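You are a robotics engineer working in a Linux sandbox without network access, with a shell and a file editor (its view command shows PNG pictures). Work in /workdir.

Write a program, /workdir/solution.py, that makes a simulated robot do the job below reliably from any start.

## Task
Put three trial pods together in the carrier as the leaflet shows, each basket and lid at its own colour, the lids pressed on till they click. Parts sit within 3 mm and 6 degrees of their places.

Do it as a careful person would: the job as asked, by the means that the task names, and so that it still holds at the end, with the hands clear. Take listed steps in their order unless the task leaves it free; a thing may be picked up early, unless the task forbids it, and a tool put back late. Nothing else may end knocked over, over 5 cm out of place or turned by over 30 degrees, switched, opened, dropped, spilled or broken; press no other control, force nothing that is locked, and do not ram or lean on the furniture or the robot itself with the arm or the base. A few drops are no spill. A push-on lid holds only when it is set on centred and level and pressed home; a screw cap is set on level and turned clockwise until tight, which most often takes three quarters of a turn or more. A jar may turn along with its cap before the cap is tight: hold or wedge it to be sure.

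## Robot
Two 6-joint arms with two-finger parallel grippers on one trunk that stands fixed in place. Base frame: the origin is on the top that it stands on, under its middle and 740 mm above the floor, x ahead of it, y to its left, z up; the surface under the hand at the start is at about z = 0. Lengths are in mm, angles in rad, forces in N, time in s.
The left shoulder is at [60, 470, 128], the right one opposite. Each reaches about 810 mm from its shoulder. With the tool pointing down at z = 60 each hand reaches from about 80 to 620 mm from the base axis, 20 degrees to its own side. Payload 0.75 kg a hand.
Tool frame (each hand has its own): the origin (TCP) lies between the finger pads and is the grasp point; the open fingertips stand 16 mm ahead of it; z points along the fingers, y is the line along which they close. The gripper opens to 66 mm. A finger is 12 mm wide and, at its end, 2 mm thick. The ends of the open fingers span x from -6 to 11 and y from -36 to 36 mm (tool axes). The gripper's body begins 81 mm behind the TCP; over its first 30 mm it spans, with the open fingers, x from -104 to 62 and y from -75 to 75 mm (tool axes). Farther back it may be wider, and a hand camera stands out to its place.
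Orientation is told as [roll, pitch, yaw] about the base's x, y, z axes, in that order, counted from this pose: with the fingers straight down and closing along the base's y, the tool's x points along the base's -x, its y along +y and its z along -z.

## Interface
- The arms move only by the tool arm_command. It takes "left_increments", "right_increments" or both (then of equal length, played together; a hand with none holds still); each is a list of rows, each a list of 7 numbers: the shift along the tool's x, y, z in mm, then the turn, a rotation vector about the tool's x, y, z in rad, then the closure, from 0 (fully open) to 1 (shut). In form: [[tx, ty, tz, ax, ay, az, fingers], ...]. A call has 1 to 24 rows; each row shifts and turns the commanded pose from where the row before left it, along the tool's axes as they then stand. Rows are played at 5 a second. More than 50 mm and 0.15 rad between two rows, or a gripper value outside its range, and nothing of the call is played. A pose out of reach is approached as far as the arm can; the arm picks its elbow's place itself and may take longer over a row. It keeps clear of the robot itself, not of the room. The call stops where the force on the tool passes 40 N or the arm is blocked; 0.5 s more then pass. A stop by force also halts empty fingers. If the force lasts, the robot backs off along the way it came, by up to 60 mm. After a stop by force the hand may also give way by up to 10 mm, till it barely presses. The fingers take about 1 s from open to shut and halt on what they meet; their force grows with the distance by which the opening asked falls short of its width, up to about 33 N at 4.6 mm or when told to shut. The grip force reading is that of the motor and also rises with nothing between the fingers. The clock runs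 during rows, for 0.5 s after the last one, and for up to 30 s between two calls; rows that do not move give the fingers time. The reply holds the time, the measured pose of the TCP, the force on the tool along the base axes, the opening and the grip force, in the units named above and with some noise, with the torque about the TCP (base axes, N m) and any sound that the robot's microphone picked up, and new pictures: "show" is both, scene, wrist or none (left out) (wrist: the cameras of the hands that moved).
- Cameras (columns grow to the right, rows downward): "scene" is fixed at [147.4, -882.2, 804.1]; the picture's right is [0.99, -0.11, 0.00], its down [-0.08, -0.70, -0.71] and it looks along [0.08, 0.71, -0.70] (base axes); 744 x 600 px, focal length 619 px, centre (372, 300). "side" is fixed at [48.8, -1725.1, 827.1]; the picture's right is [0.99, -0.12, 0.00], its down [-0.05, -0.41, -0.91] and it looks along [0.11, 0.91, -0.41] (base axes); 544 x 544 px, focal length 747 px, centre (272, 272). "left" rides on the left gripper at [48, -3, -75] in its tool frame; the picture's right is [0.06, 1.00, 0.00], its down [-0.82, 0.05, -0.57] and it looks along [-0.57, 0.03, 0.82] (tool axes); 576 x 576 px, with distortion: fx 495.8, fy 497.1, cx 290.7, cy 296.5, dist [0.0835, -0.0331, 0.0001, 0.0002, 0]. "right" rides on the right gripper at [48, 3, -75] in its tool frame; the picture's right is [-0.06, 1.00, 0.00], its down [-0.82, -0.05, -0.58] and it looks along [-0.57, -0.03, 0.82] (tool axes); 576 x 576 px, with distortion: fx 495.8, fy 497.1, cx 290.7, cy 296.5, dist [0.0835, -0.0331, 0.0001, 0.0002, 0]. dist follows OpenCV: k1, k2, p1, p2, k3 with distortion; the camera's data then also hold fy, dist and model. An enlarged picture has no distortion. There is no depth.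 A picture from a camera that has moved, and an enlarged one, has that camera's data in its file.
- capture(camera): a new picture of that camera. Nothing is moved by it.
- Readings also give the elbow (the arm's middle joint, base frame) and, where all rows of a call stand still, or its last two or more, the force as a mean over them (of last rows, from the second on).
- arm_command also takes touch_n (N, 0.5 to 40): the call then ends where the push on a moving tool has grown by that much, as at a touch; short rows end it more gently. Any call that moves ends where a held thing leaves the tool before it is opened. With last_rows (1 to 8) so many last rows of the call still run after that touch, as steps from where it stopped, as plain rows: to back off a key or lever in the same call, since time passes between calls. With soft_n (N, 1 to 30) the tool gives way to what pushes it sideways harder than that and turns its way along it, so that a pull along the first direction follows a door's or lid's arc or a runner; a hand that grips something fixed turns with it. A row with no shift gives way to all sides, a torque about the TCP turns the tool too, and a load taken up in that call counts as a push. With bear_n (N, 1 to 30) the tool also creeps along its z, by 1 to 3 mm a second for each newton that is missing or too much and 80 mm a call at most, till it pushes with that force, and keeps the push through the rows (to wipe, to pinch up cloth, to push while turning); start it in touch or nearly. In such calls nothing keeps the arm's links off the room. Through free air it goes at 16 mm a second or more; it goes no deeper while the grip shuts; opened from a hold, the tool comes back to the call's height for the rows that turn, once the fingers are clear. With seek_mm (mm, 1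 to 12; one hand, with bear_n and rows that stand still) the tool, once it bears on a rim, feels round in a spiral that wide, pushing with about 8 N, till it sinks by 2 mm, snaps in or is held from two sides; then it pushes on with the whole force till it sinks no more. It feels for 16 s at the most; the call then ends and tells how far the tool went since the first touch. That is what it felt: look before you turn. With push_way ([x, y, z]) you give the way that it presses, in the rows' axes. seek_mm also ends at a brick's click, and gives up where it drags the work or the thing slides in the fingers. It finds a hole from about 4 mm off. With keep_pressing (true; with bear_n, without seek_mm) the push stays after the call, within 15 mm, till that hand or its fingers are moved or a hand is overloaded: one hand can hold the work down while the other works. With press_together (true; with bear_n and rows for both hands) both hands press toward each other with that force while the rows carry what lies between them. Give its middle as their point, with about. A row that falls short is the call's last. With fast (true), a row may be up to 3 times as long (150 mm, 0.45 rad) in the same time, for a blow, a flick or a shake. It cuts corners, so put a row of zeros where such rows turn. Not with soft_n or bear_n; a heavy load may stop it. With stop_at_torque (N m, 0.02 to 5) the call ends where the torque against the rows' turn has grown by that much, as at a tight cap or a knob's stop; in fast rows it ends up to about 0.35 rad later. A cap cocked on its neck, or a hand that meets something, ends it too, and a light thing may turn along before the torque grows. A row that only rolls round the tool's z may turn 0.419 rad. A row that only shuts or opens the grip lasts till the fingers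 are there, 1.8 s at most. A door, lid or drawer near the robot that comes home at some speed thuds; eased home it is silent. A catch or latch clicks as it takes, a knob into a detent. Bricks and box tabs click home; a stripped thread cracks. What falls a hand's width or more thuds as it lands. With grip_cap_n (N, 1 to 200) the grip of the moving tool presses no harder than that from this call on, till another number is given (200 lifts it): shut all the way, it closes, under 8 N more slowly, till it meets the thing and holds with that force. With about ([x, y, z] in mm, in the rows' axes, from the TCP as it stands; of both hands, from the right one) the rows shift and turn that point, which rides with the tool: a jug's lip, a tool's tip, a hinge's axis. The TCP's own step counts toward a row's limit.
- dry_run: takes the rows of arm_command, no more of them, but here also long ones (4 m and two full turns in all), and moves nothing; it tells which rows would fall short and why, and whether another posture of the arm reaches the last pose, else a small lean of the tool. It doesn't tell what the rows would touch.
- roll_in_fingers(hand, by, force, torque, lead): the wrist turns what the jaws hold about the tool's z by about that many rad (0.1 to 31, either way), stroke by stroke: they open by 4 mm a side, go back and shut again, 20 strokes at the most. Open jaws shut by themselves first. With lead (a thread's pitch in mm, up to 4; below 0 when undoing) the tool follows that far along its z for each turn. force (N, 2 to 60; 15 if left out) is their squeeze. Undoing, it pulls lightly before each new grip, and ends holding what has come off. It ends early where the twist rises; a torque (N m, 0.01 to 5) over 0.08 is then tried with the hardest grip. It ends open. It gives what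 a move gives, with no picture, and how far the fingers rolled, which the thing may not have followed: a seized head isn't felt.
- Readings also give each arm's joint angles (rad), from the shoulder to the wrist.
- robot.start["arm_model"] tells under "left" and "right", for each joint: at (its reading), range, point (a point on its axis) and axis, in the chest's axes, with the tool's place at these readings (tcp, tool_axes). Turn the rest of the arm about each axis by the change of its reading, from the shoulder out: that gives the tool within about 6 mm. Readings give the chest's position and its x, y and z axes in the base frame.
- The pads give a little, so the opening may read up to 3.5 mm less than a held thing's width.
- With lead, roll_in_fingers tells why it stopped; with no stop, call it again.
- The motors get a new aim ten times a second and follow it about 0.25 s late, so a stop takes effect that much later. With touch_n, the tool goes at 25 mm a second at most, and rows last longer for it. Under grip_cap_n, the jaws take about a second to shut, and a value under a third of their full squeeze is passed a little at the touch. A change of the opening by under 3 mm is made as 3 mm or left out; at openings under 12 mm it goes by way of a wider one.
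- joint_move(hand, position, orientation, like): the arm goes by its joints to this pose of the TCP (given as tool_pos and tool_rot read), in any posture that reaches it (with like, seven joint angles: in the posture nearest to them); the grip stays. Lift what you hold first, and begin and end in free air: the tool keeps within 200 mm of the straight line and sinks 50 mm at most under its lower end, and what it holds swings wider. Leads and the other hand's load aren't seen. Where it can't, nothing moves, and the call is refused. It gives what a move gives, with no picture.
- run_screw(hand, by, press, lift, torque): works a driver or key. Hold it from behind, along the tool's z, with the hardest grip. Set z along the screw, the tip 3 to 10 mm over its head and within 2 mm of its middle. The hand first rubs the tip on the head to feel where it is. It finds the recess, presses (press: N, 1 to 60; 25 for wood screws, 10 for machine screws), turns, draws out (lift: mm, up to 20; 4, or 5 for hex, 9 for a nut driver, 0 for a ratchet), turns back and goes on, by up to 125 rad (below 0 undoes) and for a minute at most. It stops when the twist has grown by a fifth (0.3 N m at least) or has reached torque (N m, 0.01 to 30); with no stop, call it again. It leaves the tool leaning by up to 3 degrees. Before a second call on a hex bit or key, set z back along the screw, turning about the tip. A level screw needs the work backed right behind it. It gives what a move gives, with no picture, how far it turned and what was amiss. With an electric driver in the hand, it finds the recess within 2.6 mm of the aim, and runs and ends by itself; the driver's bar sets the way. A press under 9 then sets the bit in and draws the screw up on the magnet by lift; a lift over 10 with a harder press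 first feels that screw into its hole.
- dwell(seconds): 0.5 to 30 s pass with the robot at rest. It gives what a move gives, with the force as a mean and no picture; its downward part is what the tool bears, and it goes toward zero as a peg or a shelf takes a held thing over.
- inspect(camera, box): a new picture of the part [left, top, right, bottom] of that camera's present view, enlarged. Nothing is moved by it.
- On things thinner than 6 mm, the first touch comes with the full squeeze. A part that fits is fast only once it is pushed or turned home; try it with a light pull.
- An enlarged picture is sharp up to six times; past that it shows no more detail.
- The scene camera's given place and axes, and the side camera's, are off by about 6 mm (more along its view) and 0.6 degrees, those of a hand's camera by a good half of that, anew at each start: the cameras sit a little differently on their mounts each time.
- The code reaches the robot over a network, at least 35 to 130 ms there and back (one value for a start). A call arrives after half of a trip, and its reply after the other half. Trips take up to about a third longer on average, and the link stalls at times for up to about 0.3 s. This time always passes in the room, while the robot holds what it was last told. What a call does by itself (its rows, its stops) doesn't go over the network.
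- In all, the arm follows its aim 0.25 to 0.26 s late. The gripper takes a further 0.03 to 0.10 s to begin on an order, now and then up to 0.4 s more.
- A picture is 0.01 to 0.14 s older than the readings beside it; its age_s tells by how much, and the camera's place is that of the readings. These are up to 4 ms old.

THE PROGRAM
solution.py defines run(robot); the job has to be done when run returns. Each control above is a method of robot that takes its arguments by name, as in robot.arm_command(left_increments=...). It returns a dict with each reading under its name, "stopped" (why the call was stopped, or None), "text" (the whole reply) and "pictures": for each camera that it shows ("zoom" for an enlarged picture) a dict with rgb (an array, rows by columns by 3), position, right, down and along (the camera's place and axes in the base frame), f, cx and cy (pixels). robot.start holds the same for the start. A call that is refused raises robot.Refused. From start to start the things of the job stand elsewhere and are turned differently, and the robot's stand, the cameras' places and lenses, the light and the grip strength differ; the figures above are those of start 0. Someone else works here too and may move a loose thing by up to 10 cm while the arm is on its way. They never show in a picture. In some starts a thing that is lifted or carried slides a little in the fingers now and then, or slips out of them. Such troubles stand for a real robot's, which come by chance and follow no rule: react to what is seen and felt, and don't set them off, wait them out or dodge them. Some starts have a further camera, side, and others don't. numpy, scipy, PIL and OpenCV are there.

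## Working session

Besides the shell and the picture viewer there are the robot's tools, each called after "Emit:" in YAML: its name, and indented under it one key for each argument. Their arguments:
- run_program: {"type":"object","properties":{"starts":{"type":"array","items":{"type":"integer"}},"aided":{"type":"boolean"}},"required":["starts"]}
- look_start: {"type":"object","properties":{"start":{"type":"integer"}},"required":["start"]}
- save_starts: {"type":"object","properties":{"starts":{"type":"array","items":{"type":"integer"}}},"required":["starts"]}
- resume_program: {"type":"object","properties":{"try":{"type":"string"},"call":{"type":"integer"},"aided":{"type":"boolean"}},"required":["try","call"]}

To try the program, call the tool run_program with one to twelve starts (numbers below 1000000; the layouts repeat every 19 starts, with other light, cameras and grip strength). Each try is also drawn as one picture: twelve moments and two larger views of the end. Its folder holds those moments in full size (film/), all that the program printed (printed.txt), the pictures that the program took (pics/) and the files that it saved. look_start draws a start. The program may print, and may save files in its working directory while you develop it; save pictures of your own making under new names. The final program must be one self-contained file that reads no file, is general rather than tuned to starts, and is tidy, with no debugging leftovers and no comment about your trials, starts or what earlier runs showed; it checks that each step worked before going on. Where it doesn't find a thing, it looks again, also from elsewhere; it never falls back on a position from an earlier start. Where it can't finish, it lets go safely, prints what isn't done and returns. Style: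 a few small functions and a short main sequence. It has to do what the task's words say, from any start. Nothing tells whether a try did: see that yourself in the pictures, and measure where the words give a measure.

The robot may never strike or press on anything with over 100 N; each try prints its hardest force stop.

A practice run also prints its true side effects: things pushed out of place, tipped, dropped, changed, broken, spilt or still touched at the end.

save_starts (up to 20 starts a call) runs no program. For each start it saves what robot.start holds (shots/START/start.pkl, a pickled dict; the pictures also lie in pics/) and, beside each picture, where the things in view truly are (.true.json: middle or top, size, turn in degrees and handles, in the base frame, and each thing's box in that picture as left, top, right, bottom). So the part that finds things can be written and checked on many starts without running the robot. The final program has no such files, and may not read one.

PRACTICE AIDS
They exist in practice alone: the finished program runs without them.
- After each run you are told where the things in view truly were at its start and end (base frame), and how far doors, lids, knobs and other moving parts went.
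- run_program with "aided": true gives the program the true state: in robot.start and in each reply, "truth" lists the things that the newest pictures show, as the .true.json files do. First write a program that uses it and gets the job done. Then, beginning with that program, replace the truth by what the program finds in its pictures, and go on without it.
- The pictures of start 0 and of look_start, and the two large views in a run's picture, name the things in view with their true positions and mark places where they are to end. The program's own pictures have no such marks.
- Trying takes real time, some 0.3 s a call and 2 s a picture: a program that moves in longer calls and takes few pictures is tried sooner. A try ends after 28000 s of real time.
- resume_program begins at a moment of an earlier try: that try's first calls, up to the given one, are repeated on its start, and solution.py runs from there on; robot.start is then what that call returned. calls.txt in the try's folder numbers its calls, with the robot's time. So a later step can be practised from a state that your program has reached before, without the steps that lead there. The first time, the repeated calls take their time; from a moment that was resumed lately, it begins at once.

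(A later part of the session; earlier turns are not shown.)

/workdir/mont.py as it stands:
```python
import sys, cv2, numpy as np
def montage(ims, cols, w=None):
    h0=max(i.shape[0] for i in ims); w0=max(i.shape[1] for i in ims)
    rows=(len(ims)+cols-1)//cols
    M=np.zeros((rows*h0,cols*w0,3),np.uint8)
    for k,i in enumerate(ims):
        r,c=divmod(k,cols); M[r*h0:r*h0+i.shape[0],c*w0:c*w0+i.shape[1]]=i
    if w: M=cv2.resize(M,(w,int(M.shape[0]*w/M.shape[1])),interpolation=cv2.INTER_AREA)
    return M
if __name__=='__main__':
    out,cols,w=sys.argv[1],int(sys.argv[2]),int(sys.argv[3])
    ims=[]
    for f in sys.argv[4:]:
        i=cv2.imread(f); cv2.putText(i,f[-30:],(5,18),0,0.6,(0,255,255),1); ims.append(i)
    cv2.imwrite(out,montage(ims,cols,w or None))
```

View /workdir/tmp/a.png

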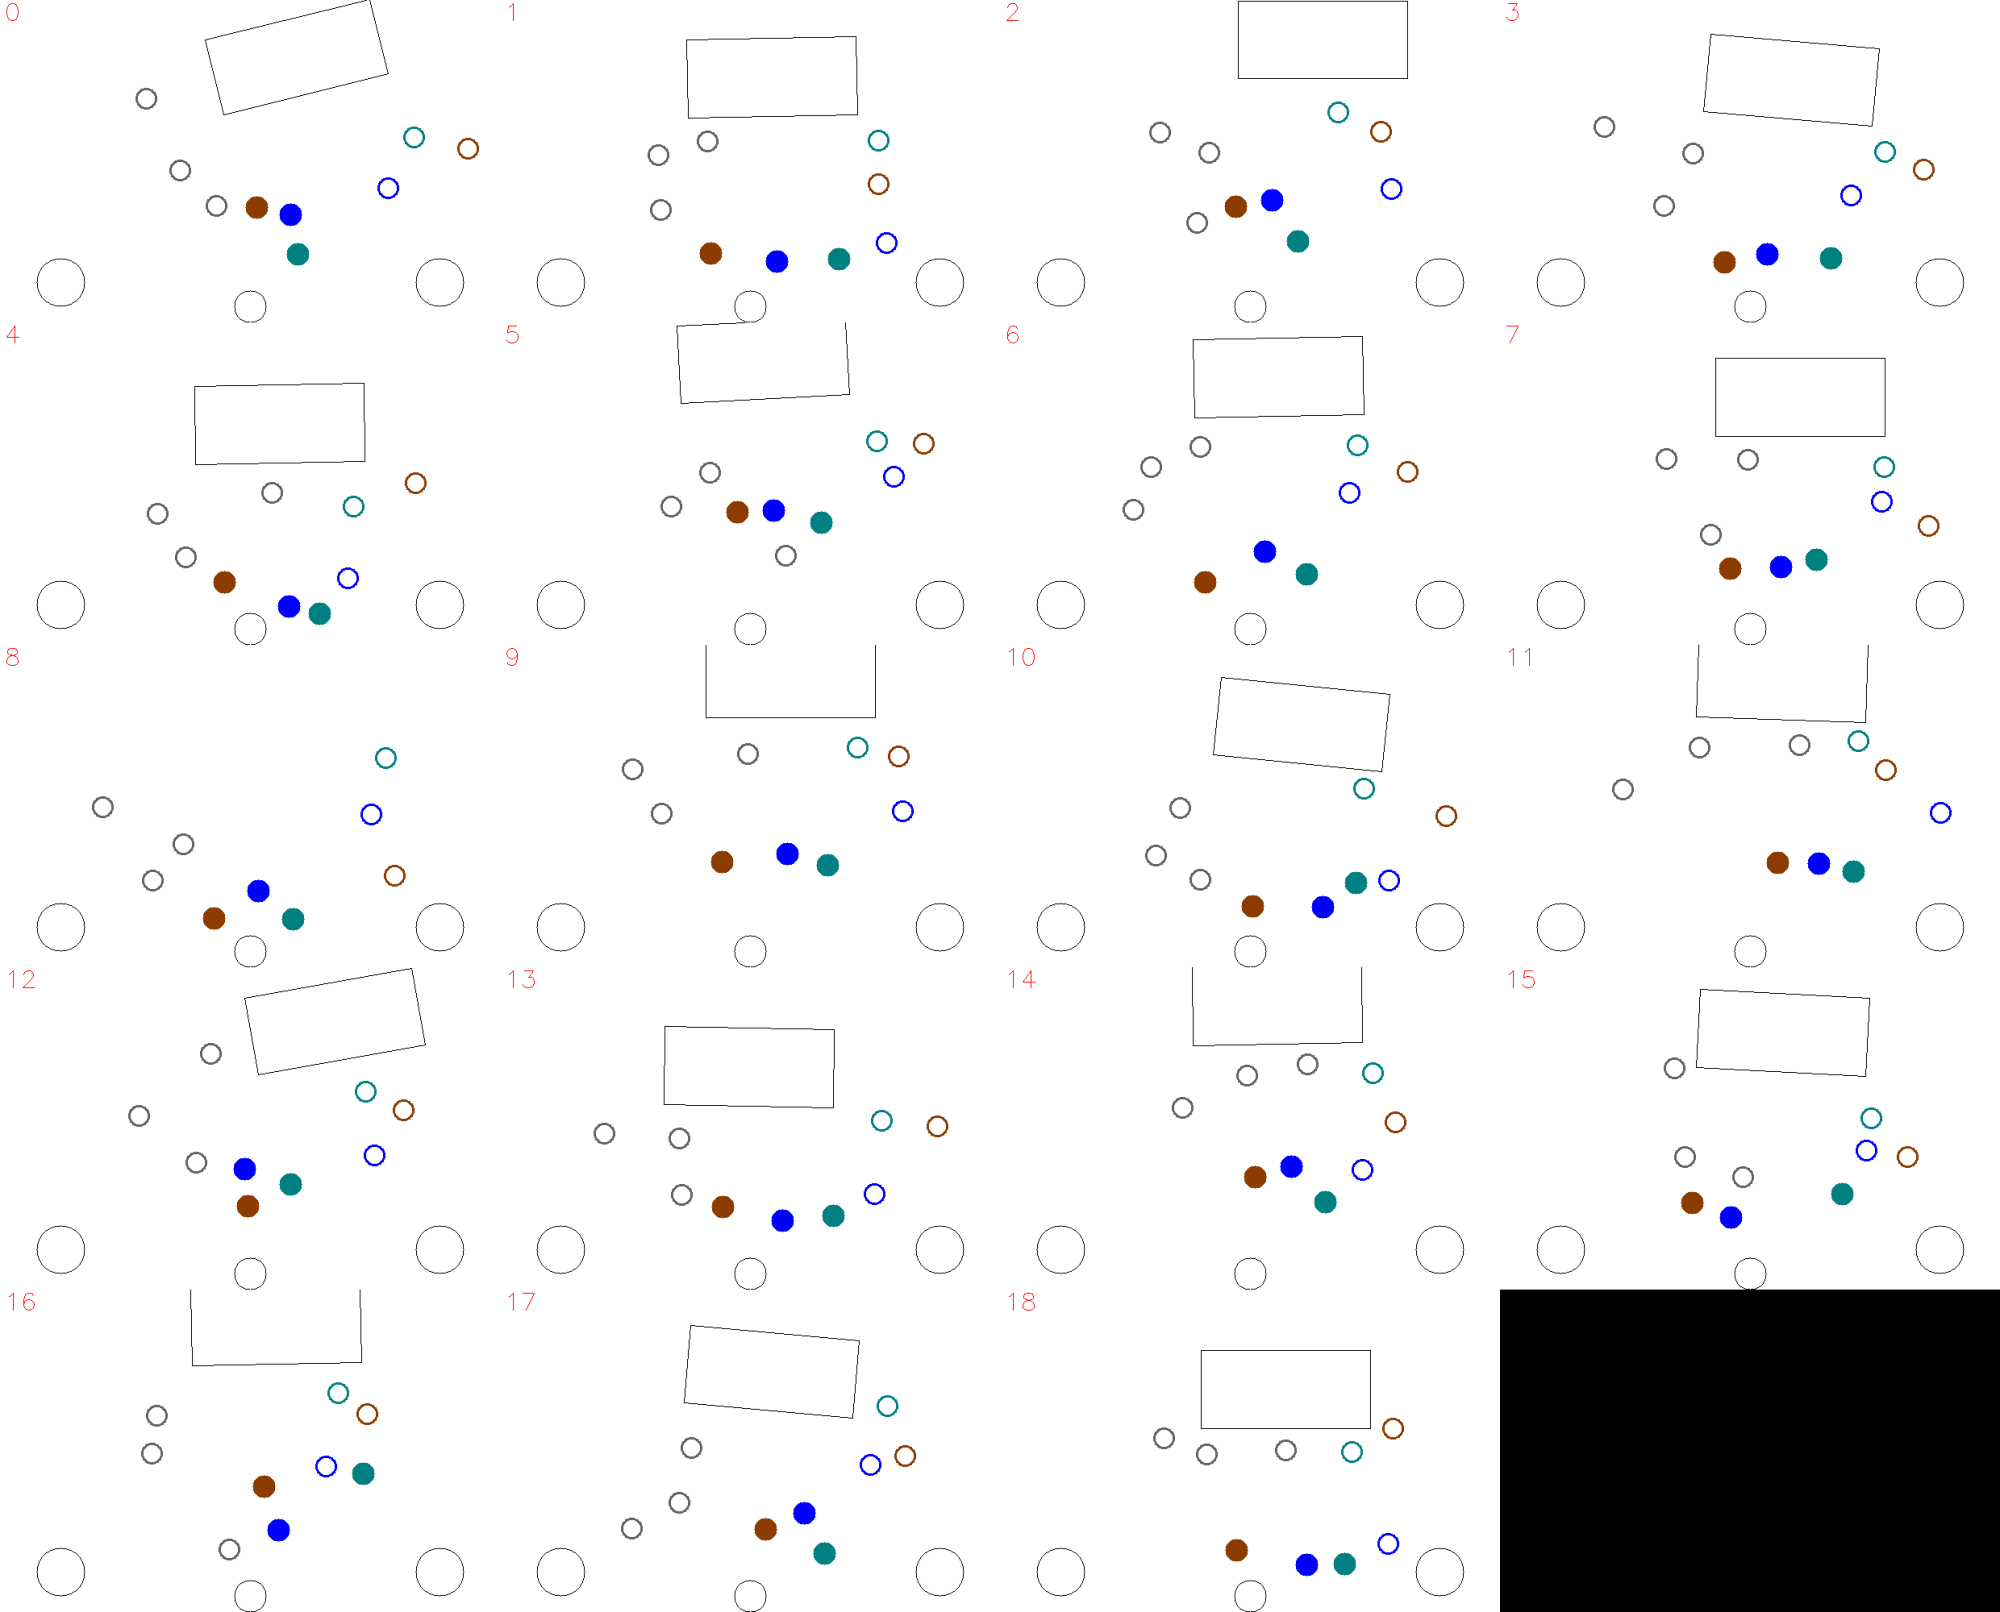

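```bash
cd /workdir; cat > solution.py <<'E'
import numpy as np, pickle
from scipy.spatial.transform import Rotation as Rot
R0=np.diag([-1.,1,-1])
def pose(r,h): return np.array(r[h+'_tool_pos']), Rot.from_euler('xyz',r[h+'_tool_rot']).as_matrix()@R0
def rows(p,R,p1,R1,g,step=30,turn=0.12):
    rv=Rot.from_matrix(R.T@R1).as_rotvec()
    n=int(max(1,np.ceil(np.linalg.norm(p1-p)/step),np.ceil(np.linalg.norm(rv)/turn)))
    out=[];Rk=R
    for k in range(n):
        out.append([*(Rk.T@(p1-p)/n),*(rv/n),g]); Rk=Rk@Rot.from_rotvec(rv/n).as_matrix()
    return [[float(x) for x in o] for o in out]
def run(robot):
    r=robot.start
    print([k for k in r]); print(r.get('truth'))
    print([a for a in dir(robot) if not a.startswith('_')])
    z=robot.inspect(camera='scene',box=[450,60,744,380]); print(z['text'])
    z=robot.inspect(camera='scene',box=[590,130,744,290])
    z=robot.inspect(camera='scene',box=[450,150,604,310])
    z=robot.inspect(camera='scene',box=[590,390,660,460])
    for i in range(3):
        r=robot.arm_command(right_increments=[[0,0,0,0,0,0,0]]); print(r['right_tool_pos'],r['right_tool_rot'],r['clock'])
    print(r['text'])
    cmd=pose(r,'right')
    for p,e in [((300,-300,220),(0,0,0)),((300,-300,120),(0,0,0)),((300,-300,220),(0,0,0)),((250,-100,250),(0,-0.5,0)),((250,-100,150),(0,0,0)),((100,-20,150),(0,0,0)),((100,-20,80),(0,0,0)),((100,-20,200),(0,0,0))]:
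        p=np.array(p,float);R=Rot.from_euler('xyz',e).as_matrix()@R0
        r=robot.arm_command(right_increments=rows(*cmd,p,R,0),show='wrist'); cmd=(p,R)
        print(p,e,r['right_tool_pos'],r['right_tool_rot'],r['right_ft_force'],r['clock'],r['stopped'])
        print(r.get('truth'))
        for i in range(2):
            r=robot.arm_command(right_increments=[[0,0,0,0,0,0,0]]); print('    ',r['right_tool_pos'],r['right_tool_rot'],r['clock'])
    print(r['text'])
E
```

```text
(no output)
```

Emit:
run_program:
  starts: [8]
  aided: true

```text
start 8: the program ran to its end; ended at 29 s after 31 calls; force stops 0; side effects: none; picture: runs/002_start8/film.png
truly, at the start (base frame, mm): empty pod cup middle [357.0, 365.0, 22.0], turned -85.0 degrees; teal filter basket middle [480.0, -337.0, 21.0], turned 142.0 degrees; empty pod cup middle [265.0, 165.0, 22.0], turned -31.0 degrees; brown filter basket middle [188.0, -359.0, 21.0], turned 140.0 degrees; empty pod cup middle [176.0, 241.0, 22.0], turned 167.0 degrees; blue filter basket middle [339.0, -300.0, 21.0], turned 29.0 degrees; teal pod lid middle [80.0, -107.0, 8.0], turned -77.0 degrees; brown pod lid middle [82.0, 89.0, 8.0], turned -28.0 degrees; blue pod lid middle [150.0, -20.0, 8.0], turned -12.0 degrees
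truly, at the end (base frame, mm): empty pod cup middle [357.0, 365.0, 22.0], turned -85.0 degrees; teal filter basket middle [480.0, -337.0, 21.0], turned 142.0 degrees; empty pod cup middle [265.0, 165.0, 22.0], turned -31.0 degrees; brown filter basket middle [188.0, -359.0, 21.0], turned 140.0 degrees; empty pod cup middle [176.0, 241.0, 22.0], turned 167.0 degrees; blue filter basket middle [339.0, -300.0, 21.0], turned 29.0 degrees; teal pod lid middle [80.0, -107.0, 8.0], turned -77.0 degrees; brown pod lid middle [82.0, 89.0, 8.0], turned -28.0 degrees; blue pod lid middle [150.0, -20.0, 8.0], turned -12.0 degrees
size': [420.0, 193.0, 265.0], 'yaw': -97.0, 'tilt': 0, 'foot_top_z': [0.0, 265.0]}]
     [102.9, -20.3, 79.7] [-0.01, -0.012, 0.003] 25.4
     [102.9, -20.4, 79.5] [-0.01, -0.012, 0.003] 26.2
[100. -20. 200.] (0, 0, 0) [102.0, -20.9, 181.8] [-0.042, -0.011, 0.002] [0.2, -0.3, -2.8] 27.6 None
[{'name': 'empty pod cup', 'centre': [357.0, 365.0, 22.0], 'size': [50.0, 50.0, 45.0], 'yaw': -85.0, 'tilt': 0, 'foot_top_z': [0.0, 45.0]}, {'name': 'teal filter basket', 'centre': [480.0, -337.0, 21.0], 'size': [48.0, 48.0, 41.0], 'yaw': 142.0, 'tilt': 0, 'foot_top_z': [0.0, 41.0]}, {'name': 'empty pod cup', 'centre': [265.0, 165.0, 22.0], 'size': [50.0, 50.0, 45.0], 'yaw': -31.0, 'tilt': 0, 'foot_top_z': [0.0, 45.0]}, {'name': 'brown filter basket', 'centre': [188.0, -359.0, 21.0], 'size': [48.0, 48.0, 41.0], 'yaw': 140.0, 'tilt': 0, 'foot_top_z': [0.0, 41.0]}, {'name': 'empty pod cup', 'centre': [176.0, 241.0, 22.0], 'size': [50.0, 50.0, 45.0], 'yaw': 167.0, 'tilt': 0, 'foot_top_z': [0.0, 45.0]}, {'name': 'blue filter basket', 'centre': [339.0, -300.0, 21.0], 'size': [48.0, 48.0, 41.0], 'yaw': 29.0, 'tilt': 0, 'foot_top_z': [0.0, 41.0]}, {'name': 'teal pod lid',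 'centre': [80.0, -107.0, 8.0], 'size': [56.0, 56.0, 16.0], 'yaw': -77.0, 'tilt': 0, 'foot_top_z': [0.0, 16.0]}, {'name': 'brown pod lid', 'centre': [82.0, 89.0, 8.0], 'size': [56.0, 56.0, 16.0], 'yaw': -28.0, 'tilt': 0, 'foot_top_z': [0.0, 16.0]}, {'name': 'blue pod lid', 'centre': [150.0, -20.0, 8.0], 'size': [56.0, 56.0, 16.0], 'yaw': -12.0, 'tilt': 0, 'foot_top_z': [0.0, 16.0]}]
     [101.8, -21.1, 183.3] [-0.04, -0.011, 0.002] 28.4
     [101.8, -21.0, 183.7] [-0.04, -0.011, 0.002] 29.2
clock: 29.2
left_tool_pos: [362.6, 413.2, 275.2]
left_tool_rot: [0.004, 0.01, 0.002]
left_ft_force: [0.1, 0.4, -0.6]
left_mean force: [0.19, 0.34, 0.3]
left_torque: [0.03, 0.01, -0.02]
left_gripper_width: 66.0
left_gripper_force: 0.0
left_joint angles: [0.187, -0.154, 0.0, 1.587, 0.0, 1.719, 0.187]
left_elbow: [73.2, 468.0, 434.0]
right_tool_pos: [101.8, -21.0, 183.7]
right_tool_rot: [-0.04, -0.011, 0.002]
right_ft_force: [0.4, 1.2, -1.8]
right_mean force: [0.29, 0.91, -2.15]
right_torque: [0.09, -0.04, 0.07]
right_gripper_width: 66.0
right_gripper_force: 0.0
right_joint angles: [1.484, 0.351, 0.0, 1.241, -0.012, 1.588, 1.482]
right_elbow: [74.1, -312.0, 389.1]
right joints allow a turn about the tool's z of: [1.571, -4.538]
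chest position: [0.1, -0.0, 128.1]
chest axes: [[1.0, 0.0, 0.0], [0.0, 1.0, 0.0], [0.0, 0.0, 1.0]]
```

```bash
cd /workdir; ls runs/002_start8 runs/002_start8/pics; grep -v "'name'" runs/002_start8/printed.txt | cut -c1-400 | head -70; head -20 runs/002_start8/calls.txt | cut -c1-200
```

```text
runs/002_start8:
calls.txt
film
film.png
pics
printed.txt
solution.py

runs/002_start8/pics:
000_left.json
000_left.png
000_right.json
000_right.png
000_scene.json
000_scene.png
000_side.json
000_side.png
001_zoom.json
001_zoom.png
002_zoom.json
002_zoom.png
003_zoom.json
003_zoom.png
004_zoom.json
004_zoom.png
008_right.json
008_right.png
012_right.json
012_right.png
015_right.json
015_right.png
019_right.json
019_right.png
023_right.json
023_right.png
026_right.json
026_right.png
030_right.json
030_right.png
033_right.json
033_right.png
['stopped', 'text', 'clock', 'left_tool_pos', 'left_tool_rot', 'left_ft_force', 'left_torque', 'left_gripper_width', 'left_gripper_force', 'left_joint angles', 'left_elbow', 'right_tool_pos', 'right_tool_rot', 'right_ft_force', 'right_torque', 'right_gripper_width', 'right_gripper_force', 'right_joint angles', 'right_elbow', 'chest position', 'chest axes', 'truth', 'pictures', 'arm_model']
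['Refused', 'start']
1.87 times; it has an f, cx and cy of its own
[395.4, -470.7, 203.2] [-0.002, 0.014, 0.002] 1.5
[395.4, -470.7, 203.3] [-0.002, 0.014, 0.002] 2.3
[395.5, -470.7, 203.3] [-0.002, 0.014, 0.002] 3.1
clock: 3.1
left_tool_pos: [362.7, 413.2, 275.1]
left_tool_rot: [0.004, 0.012, 0.0]
left_ft_force: [0.6, -0.3, 0.7]
left_mean force: [1.3, 0.19, 1.03]
left_torque: [0.0, 0.08, 0.0]
left_gripper_width: 66.0
left_gripper_force: 0.2
left_joint angles: [0.187, -0.152, 0.0, 1.585, -0.002, 1.723, 0.187]
left_elbow: [73.2, 468.0, 434.0]
right_tool_pos: [395.5, -470.7, 203.3]
right_tool_rot: [-0.002, 0.014, 0.002]
right_ft_force: [-2.0, -0.7, -1.1]
right_mean force: [-1.57, 0.02, -0.87]
right_torque: [-0.03, -0.12, -0.01]
right_gripper_width: 66.0
right_gripper_force: 0.1
right_joint angles: [0.0, -0.066, 0.0, 1.731, -0.002, 1.492, -0.003]
right_elbow: [100.1, -469.9, 431.2]
right joints allow a turn about the tool's z of: [2.967, -2.967]
chest position: [0.1, -0.0, 128.1]
chest axes: [[1.0, 0.0, 0.0], [0.0, 1.0, 0.0], [0.0, 0.0, 1.0]]
[ 300. -300.  220.] (0, 0, 0) [300.3, -299.9, 216.5] [-0.009, -0.002, 0.002] [0.3, -0.4, -0.5] 5.1 None
     [300.3, -299.9, 216.6] [-0.009, -0.002, 0.0] 6.0
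     [300.3, -299.9, 216.6] [-0.009, -0.002, 0.0] 6.8
[ 300. -300.  120.] (0, 0, 0) [301.6, -299.3, 125.5] [-0.002, -0.012, 0.0] [0.4, 0.3, 1.6] 8.2 None
     [301.7, -299.5, 124.7] [-0.002, -0.012, 0.0] 9.1
     [301.6, -299.6, 124.5] [-0.002, -0.012, 0.0] 9.9
[ 300. -300.  220.] (0, 0, 0) [299.7, -299.3, 213.6] [-0.017, 0.007, -0.002] [1.0, -0.5, -3.5] 11.3 None
     [299.7, -299.5, 214.5] [-0.017, 0.007, -0.002] 12.1
     [299.8, -299.4, 214.8] [-0.017, 0.007, -0.002] 12.9
[ 250. -100.  250.] (0, -0.5, 0) [248.2, -103.0, 246.5] [-0.016, -0.501, 0.01] [0.0, -4.2, -1.9] 14.9 None
     [248.7, -102.6, 247.1] [-0.016, -0.504, 0.008] 15.8
     [248.7, -102.5, 247.3] [-0.016, -0.504, 0.008] 16.6
[ 250. -100.  150.] (0, 0, 0) [250.9, -99.7, 152.2] [-0.005, -0.021, -0.002] [0.6, 1.3, 1.8] 18.2 None
     [250.2, -99.4, 152.0] [-0.004, -0.017, -0.002] 19.0
     [250.2, -99.5, 151.8] [-0.005, -0.017, -0.002] 19.9
[100. -20. 150.] (0, 0, 0) [101.6, -20.7, 146.7] [-0.017, -0.012, 0.006] [0.0, -6.0, -1.5] 21.7 None
     [101.6, -20.3, 146.7] [-0.017, -0.012, 0.006] 22.5
     [101.6, -20.2, 146.8] [-0.017, -0.012, 0.006] 23.3
[100. -20.  80.] (0, 0, 0) [103.1, -19.9, 81.6] [-0.008, -0.012, 0.003] [0.2, 1.0, 2.8] 24.5 None
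     [102.9, -20.3, 79.7] [-0.01, -0.012, 0.003] 25.4
     [102.9, -20.4, 79.5] [-0.01, -0.012, 0.003] 26.2
[100. -20. 200.] (0, 0, 0) [102.0, -20.9, 181.8] [-0.042, -0.011, 0.002] [0.2, -0.3, -2.8] 27.6 None
     [101.8, -21.1, 183.3] [-0.04, -0.011, 0.002] 28.4
     [101.8, -21.0, 183.7] [-0.04, -0.011, 0.002] 29.2
clock: 29.2
left_tool_pos: [362.6, 413.2, 275.2]
left_tool_rot: [0.004, 0.01, 0.002]
left_ft_force: [0.1, 0.4, -0.6]
left_mean force: [0.19, 0.34, 0.3]
left_torque: [0.03, 0.01, -0.02]
left_gripper_width: 66.0
left_gripper_force: 0.0
left_joint angles: [0.187, -0.154, 0.0, 1.587, 0.0, 1.719, 0.187]
left_elbow: [73.2, 468.0, 434.0]
right_tool_pos: [101.8, -21.0, 183.7]
right_tool_rot: [-0.04, -0.011, 0.002]
right_ft_force: [0.4, 1.2, -1.8]
right_mean force: [0.29, 0.91, -2.15]
right_torque: [0.09, -0.04, 0.07]
right_gripper_width: 66.0
right_gripper_force: 0.0
right_joint angles: [1.484, 0.351, 0.0, 1.241, -0.012, 1.588, 1.482]
1 0.1 s inspect
2 0.3 s inspect
3 0.4 s inspect
4 0.5 s inspect
5 1.5 s arm_command
6 2.3 s arm_command
7 3.1 s arm_command
8 5.1 s arm_command
9 6.0 s arm_command
10 6.8 s arm_command
11 8.2 s arm_command
12 9.1 s arm_command
13 9.9 s arm_command
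14 11.3 s arm_command
15 12.1 s arm_command
16 12.9 s arm_command
17 14.9 s arm_command
18 15.8 s arm_command
19 16.6 s arm_command
20 18.2 s arm_command
```

View /workdir/runs/002_start8/film.png

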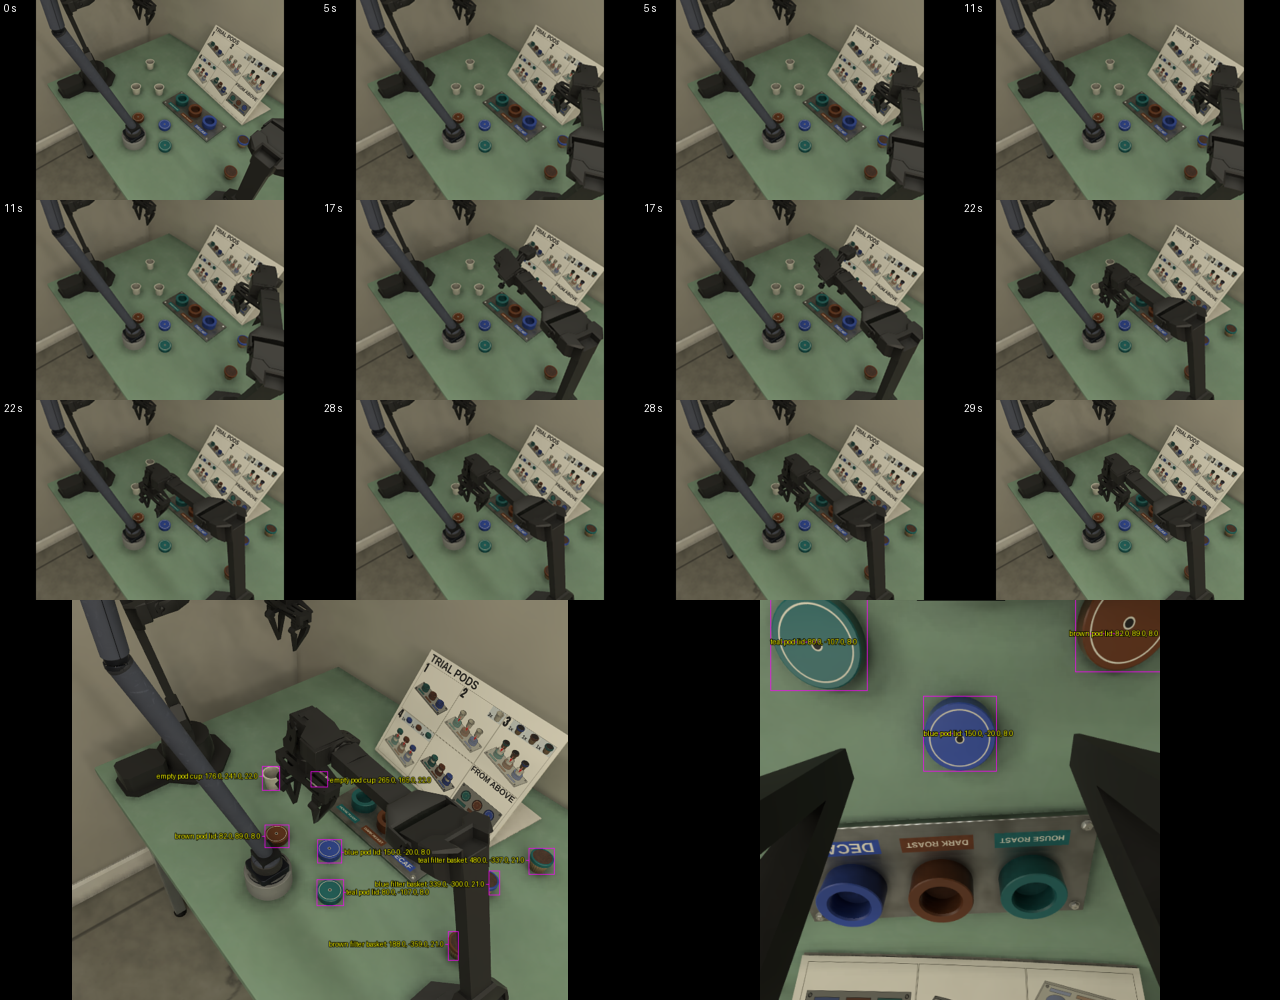

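```bash
cd /workdir; cd runs/002_start8/pics; python3 /workdir/mont.py /workdir/tmp/a.png 2 0 00[1-4]_zoom.png; python3 /workdir/mont.py /workdir/tmp/b.png 4 2000 0{08,12,15,19,23,26,30,33}_right.png; cat 004_zoom.json
```

```text
{"position": [-283.1, -534.1, 848.0], "right": [0.782, -0.6233, 0.0], "down": [-0.4413, -0.5536, -0.7063], "along": [0.4402, 0.5523, -0.7079], "f": 6127.7, "cx": -1796.6, "cy": -771.4, "age_s": 0.117}
```

View /workdir/tmp/a.png

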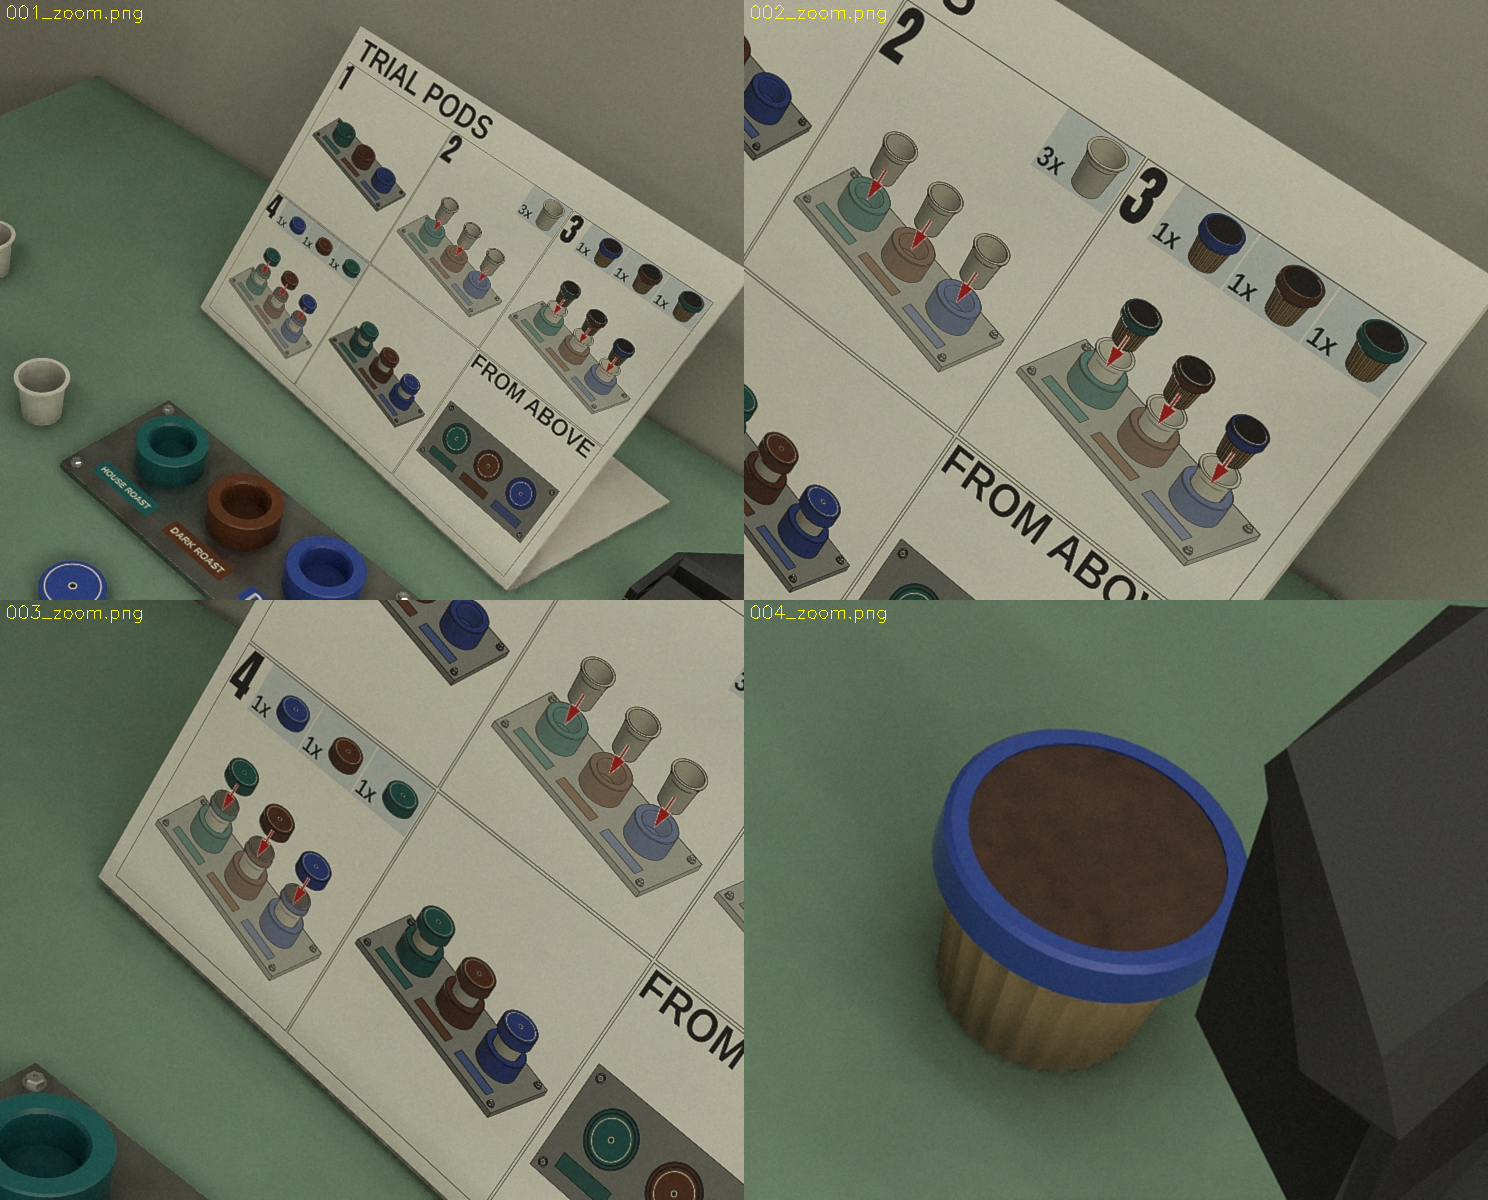

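View /workdir/tmp/b.png

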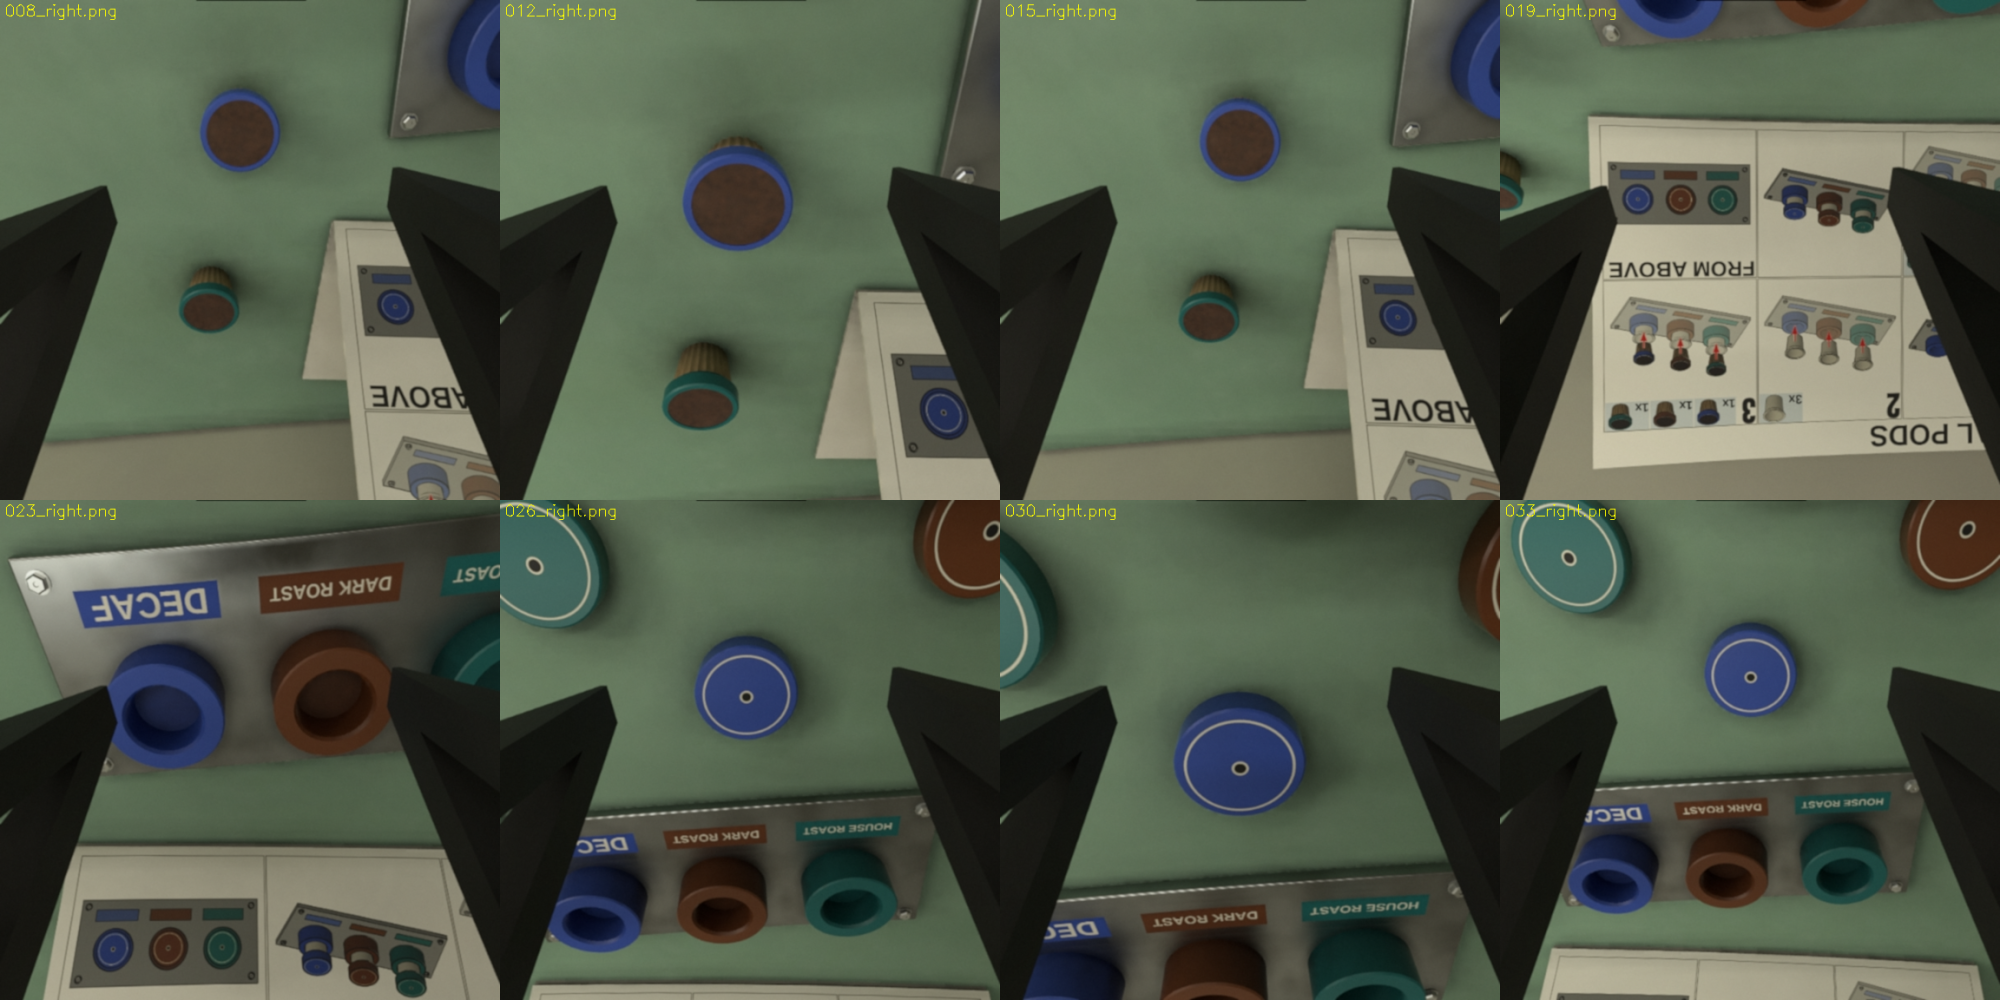

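```bash
cd /workdir; cat > base.py <<'E'
import numpy as np, pickle
from scipy.spatial.transform import Rotation as Rot
R0=np.diag([-1.,1,-1])
def pose(r,h): return np.array(r[h+'_tool_pos']), Rot.from_euler('xyz',r[h+'_tool_rot']).as_matrix()@R0
def rows(p,R,p1,R1,g,step=30,turn=0.12):
    rv=Rot.from_matrix(R.T@R1).as_rotvec()
    n=int(max(1,np.ceil(np.linalg.norm(p1-p)/step),np.ceil(np.linalg.norm(rv)/turn)))
    out=[];Rk=R
    for k in range(n):
        out.append([*(Rk.T@(p1-p)/n),*(rv/n),g]); Rk=Rk@Rot.from_rotvec(rv/n).as_matrix()
    return [[float(x) for x in o] for o in out]
def proj(c,P):
    d=np.array(P,float)-c['position']; z=d@c['along']
    return np.array([c['cx']+c['f']*(d@c['right'])/z,c['cy']+c['f']*(d@c['down'])/z]),z
E
cat base.py > solution.py; cat >> solution.py <<'E'
def run(robot):
    r=robot.start
    def zoom(cam,P,half):
        c=r['pictures'][cam]; u,z=proj(c,P); h=half*c['f']/z
        H,W=c['rgb'].shape[:2]
        b=[int(max(0,u[0]-h*W/H)),int(max(0,u[1]-h)),int(min(W,u[0]+h*W/H)),int(min(H,u[1]+h))]
        try: print(cam,P,b,robot.inspect(camera=cam,box=b)['text'])
        except robot.Refused as e: print(e)
    for cam in ['scene','side']:
        for P in [(265,165,22),(188,-359,21),(80,-107,8),(320,-70,20)]:
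            zoom(cam,P,55)
        zoom(cam,(320,-70,20),170)
        zoom(cam,(362,413,370),170)
        zoom(cam,(0,0,100),200)
    import itertools
    for h,s in (('right',-1),('left',1)):
        for x,y in [(400,0),(400,-30),(420,-50),(450,-50),(500,100),(550,100),(50,50),(50,100),(0,100),(150,350),(150,400)]:
            p,R=pose(r,h)
            p1=np.array([x,y*s,60.])
            a=robot.dry_run(**{h+'_increments':[[*map(float,R.T@(p1-p)),0,0,0,0]]})
            print(h,p1,round(np.hypot(x-60,y-470)),a['text'][:300])
    print(a.keys())
E
```

```text
(no output)
```

Emit:
run_program:
  starts: [8]

```text
start 8: the program ran to its end; ended at 4 s after 36 calls; force stops 0; side effects: none; picture: runs/003_start8/film.png
truly, at the start (base frame, mm): empty pod cup middle [357.0, 365.0, 22.0], turned -85.0 degrees; teal filter basket middle [480.0, -337.0, 21.0], turned 142.0 degrees; empty pod cup middle [265.0, 165.0, 22.0], turned -31.0 degrees; brown filter basket middle [188.0, -359.0, 21.0], turned 140.0 degrees; empty pod cup middle [176.0, 241.0, 22.0], turned 167.0 degrees; blue filter basket middle [339.0, -300.0, 21.0], turned 29.0 degrees; teal pod lid middle [80.0, -107.0, 8.0], turned -77.0 degrees; brown pod lid middle [82.0, 89.0, 8.0], turned -28.0 degrees; blue pod lid middle [150.0, -20.0, 8.0], turned -12.0 degrees
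truly, at the end (base frame, mm): empty pod cup middle [357.0, 365.0, 22.0], turned -85.0 degrees; teal filter basket middle [480.0, -337.0, 21.0], turned 142.0 degrees; empty pod cup middle [265.0, 165.0, 22.0], turned -31.0 degrees; brown filter basket middle [188.0, -359.0, 21.0], turned 140.0 degrees; empty pod cup middle [176.0, 241.0, 22.0], turned 167.0 degrees; blue filter basket middle [339.0, -300.0, 21.0], turned 29.0 degrees; teal pod lid middle [80.0, -107.0, 8.0], turned -77.0 degrees; brown pod lid middle [82.0, 89.0, 8.0], turned -28.0 degrees; blue pod lid middle [150.0, -20.0, 8.0], turned -12.0 degrees
 tool turned by [0.192, 0.192, 0.0] rad about the base axes)
right [  50. -100.   60.] 370 every row is in reach
right [   0. -100.   60.] 375 every row is in reach
right [ 150. -350.   60.] 150 right hand would fall short: row 1 (row 1: the arm would meet the robot's body; short by 22.0 mm and 0.0 rad; no clear posture reaches the last pose from here; it does with the tool turned by [-0.524, 0.0, 0.0] rad about the base axes)
right [ 150. -400.   60.] 114 right hand would fall short: row 1 (row 1: the arm would meet the robot's body; short by 37.0 mm and 0.0 rad; no clear posture reaches the last pose from here)
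left [400.   0.  60.] 580 every row is in reach
left [400. -30.  60.] 605 left hand would fall short: row 1 (row 1: the arm is stretched; short by 24.0 mm and 0.0 rad; no clear posture reaches the last pose from here; it does with the tool turned by [-0.524, 0.0, 0.0] rad about the base axes)
left [420. -50.  60.] 632 left hand would fall short: row 1 (row 1: the arm is stretched; short by 63.0 mm and 0.0 rad; no clear posture reaches the last pose from here; it does with the tool turned by [-0.367, -0.367, 0.0] rad about the base axes)
left [450. -50.  60.] 650 left hand would fall short: row 1 (row 1: the arm is stretched; short by 89.0 mm and 0.0 rad; no clear posture reaches the last pose from here)
left [500. 100.  60.] 575 every row is in reach
left [550. 100.  60.] 614 left hand would fall short: row 1 (row 1: the arm is stretched; short by 40.0 mm and 0.0 rad; no clear posture reaches the last pose from here; it does with the tool turned by [0.0, -0.524, 0.0] rad about the base axes)
left [50. 50. 60.] 420 left hand would fall short: row 1 (row 1: the arm would meet the robot's body; short by 10.0 mm and 0.0 rad; no clear posture reaches the last pose from here; it does with the tool turned by [-0.262, 0.0, 0.0] rad about the base axes)
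left [ 50. 100.  60.] 370 every row is in reach
left [  0. 100.  60.] 375 every row is in reach
left [150. 350.  60.] 150 left hand would fall short: row 1 (row 1: the arm would meet the robot's body; short by 23.0 mm and 0.0 rad; no clear posture reaches the last pose from here; it does with the tool turned by [0.524, 0.0, 0.0] rad about the base axes)
left [150. 400.  60.] 114 left hand would fall short: row 1 (row 1: the arm would meet the robot's body; short by 39.0 mm and 0.0 rad; no clear posture reaches the last pose from here)
dict_keys(['stopped', 'text', 'left hand would fall short', 'pictures'])
```

```bash
cd /workdir; cut -c1-250 runs/003_start8/printed.txt | head -24; cd runs/003_start8/pics; python3 /workdir/mont.py /workdir/tmp/a.png 3 2100 00[1-7]_zoom.png; python3 /workdir/mont.py /workdir/tmp/b.png 4 2100 00[89]_zoom.png 01*_zoom.png
```

```text
scene (265, 165, 22) [327, 240, 408, 305] 9.19 times; it has an f, cx and cy of its own
scene (188, -359, 21) [525, 480, 635, 568] 6.76 times; it has an f, cx and cy of its own
scene (80, -107, 8) [335, 402, 434, 481] 7.52 times; it has an f, cx and cy of its own
scene (320, -70, 20) [445, 304, 533, 375] 8.45 times; it has an f, cx and cy of its own
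scene (320, -70, 20) [353, 230, 625, 449] 2.74 times; it has an f, cx and cy of its own
scene (362, 413, 370) [186, 0, 449, 111] 2.83 times; it has an f, cx and cy of its own
scene (0, 0, 100) [101, 230, 474, 531] 1.99 times; it has an f, cx and cy of its own
side (265, 165, 22) [218, 255, 266, 303] 11.33 times; it has an f, cx and cy of its own
side (188, -359, 21) [294, 377, 362, 445] 8.00 times; it has an f, cx and cy of its own
side (80, -107, 8) [180, 330, 239, 389] 9.22 times; it has an f, cx and cy of its own
side (320, -70, 20) [286, 292, 340, 346] 10.07 times; it has an f, cx and cy of its own
side (320, -70, 20) [229, 235, 396, 402] 3.26 times; it has an f, cx and cy of its own
side (362, 413, 370) [165, 34, 305, 173] 3.89 times; it has an f, cx and cy of its own
side (0, 0, 100) [42, 195, 253, 406] 2.58 times; it has an f, cx and cy of its own
right [400.   0.  60.] 580 every row is in reach
right [400.  30.  60.] 605 right hand would fall short: row 1 (row 1: the arm is stretched; short by 22.0 mm and 0.0 rad; no clear posture reaches the last pose from here; it does with the tool turned by [0.524, 0.0, 0.0] rad about the base axes)
right [420.  50.  60.] 632 right hand would fall short: row 1 (row 1: the arm is stretched; short by 58.0 mm and 0.0 rad; no clear posture reaches the last pose from here; it does with the tool turned by [0.367, -0.367, 0.0] rad about the base axes)
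right [450.  50.  60.] 650 right hand would fall short: row 1 (row 1: the arm is stretched; short by 82.0 mm and 0.0 rad; no clear posture reaches the last pose from here)
right [ 500. -100.   60.] 575 every row is in reach
right [ 550. -100.   60.] 614 right hand would fall short: row 1 (row 1: the arm is stretched; short by 35.0 mm and 0.0 rad; no clear posture reaches the last pose from here; it does with the tool turned by [0.367, -0.367, 0.0] rad about the base axe
right [ 50. -50.  60.] 420 right hand would fall short: row 1 (row 1: the arm would meet the robot's body; short by 10.0 mm and 0.0 rad; no clear posture reaches the last pose from here; it does with the tool turned by [0.192, 0.192, 0.0] rad about t
right [  50. -100.   60.] 370 every row is in reach
right [   0. -100.   60.] 375 every row is in reach
right [ 150. -350.   60.] 150 right hand would fall short: row 1 (row 1: the arm would meet the robot's body; short by 22.0 mm and 0.0 rad; no clear posture reaches the last pose from here; it does with the tool turned by [-0.524, 0.0, 0.0] rad about
```

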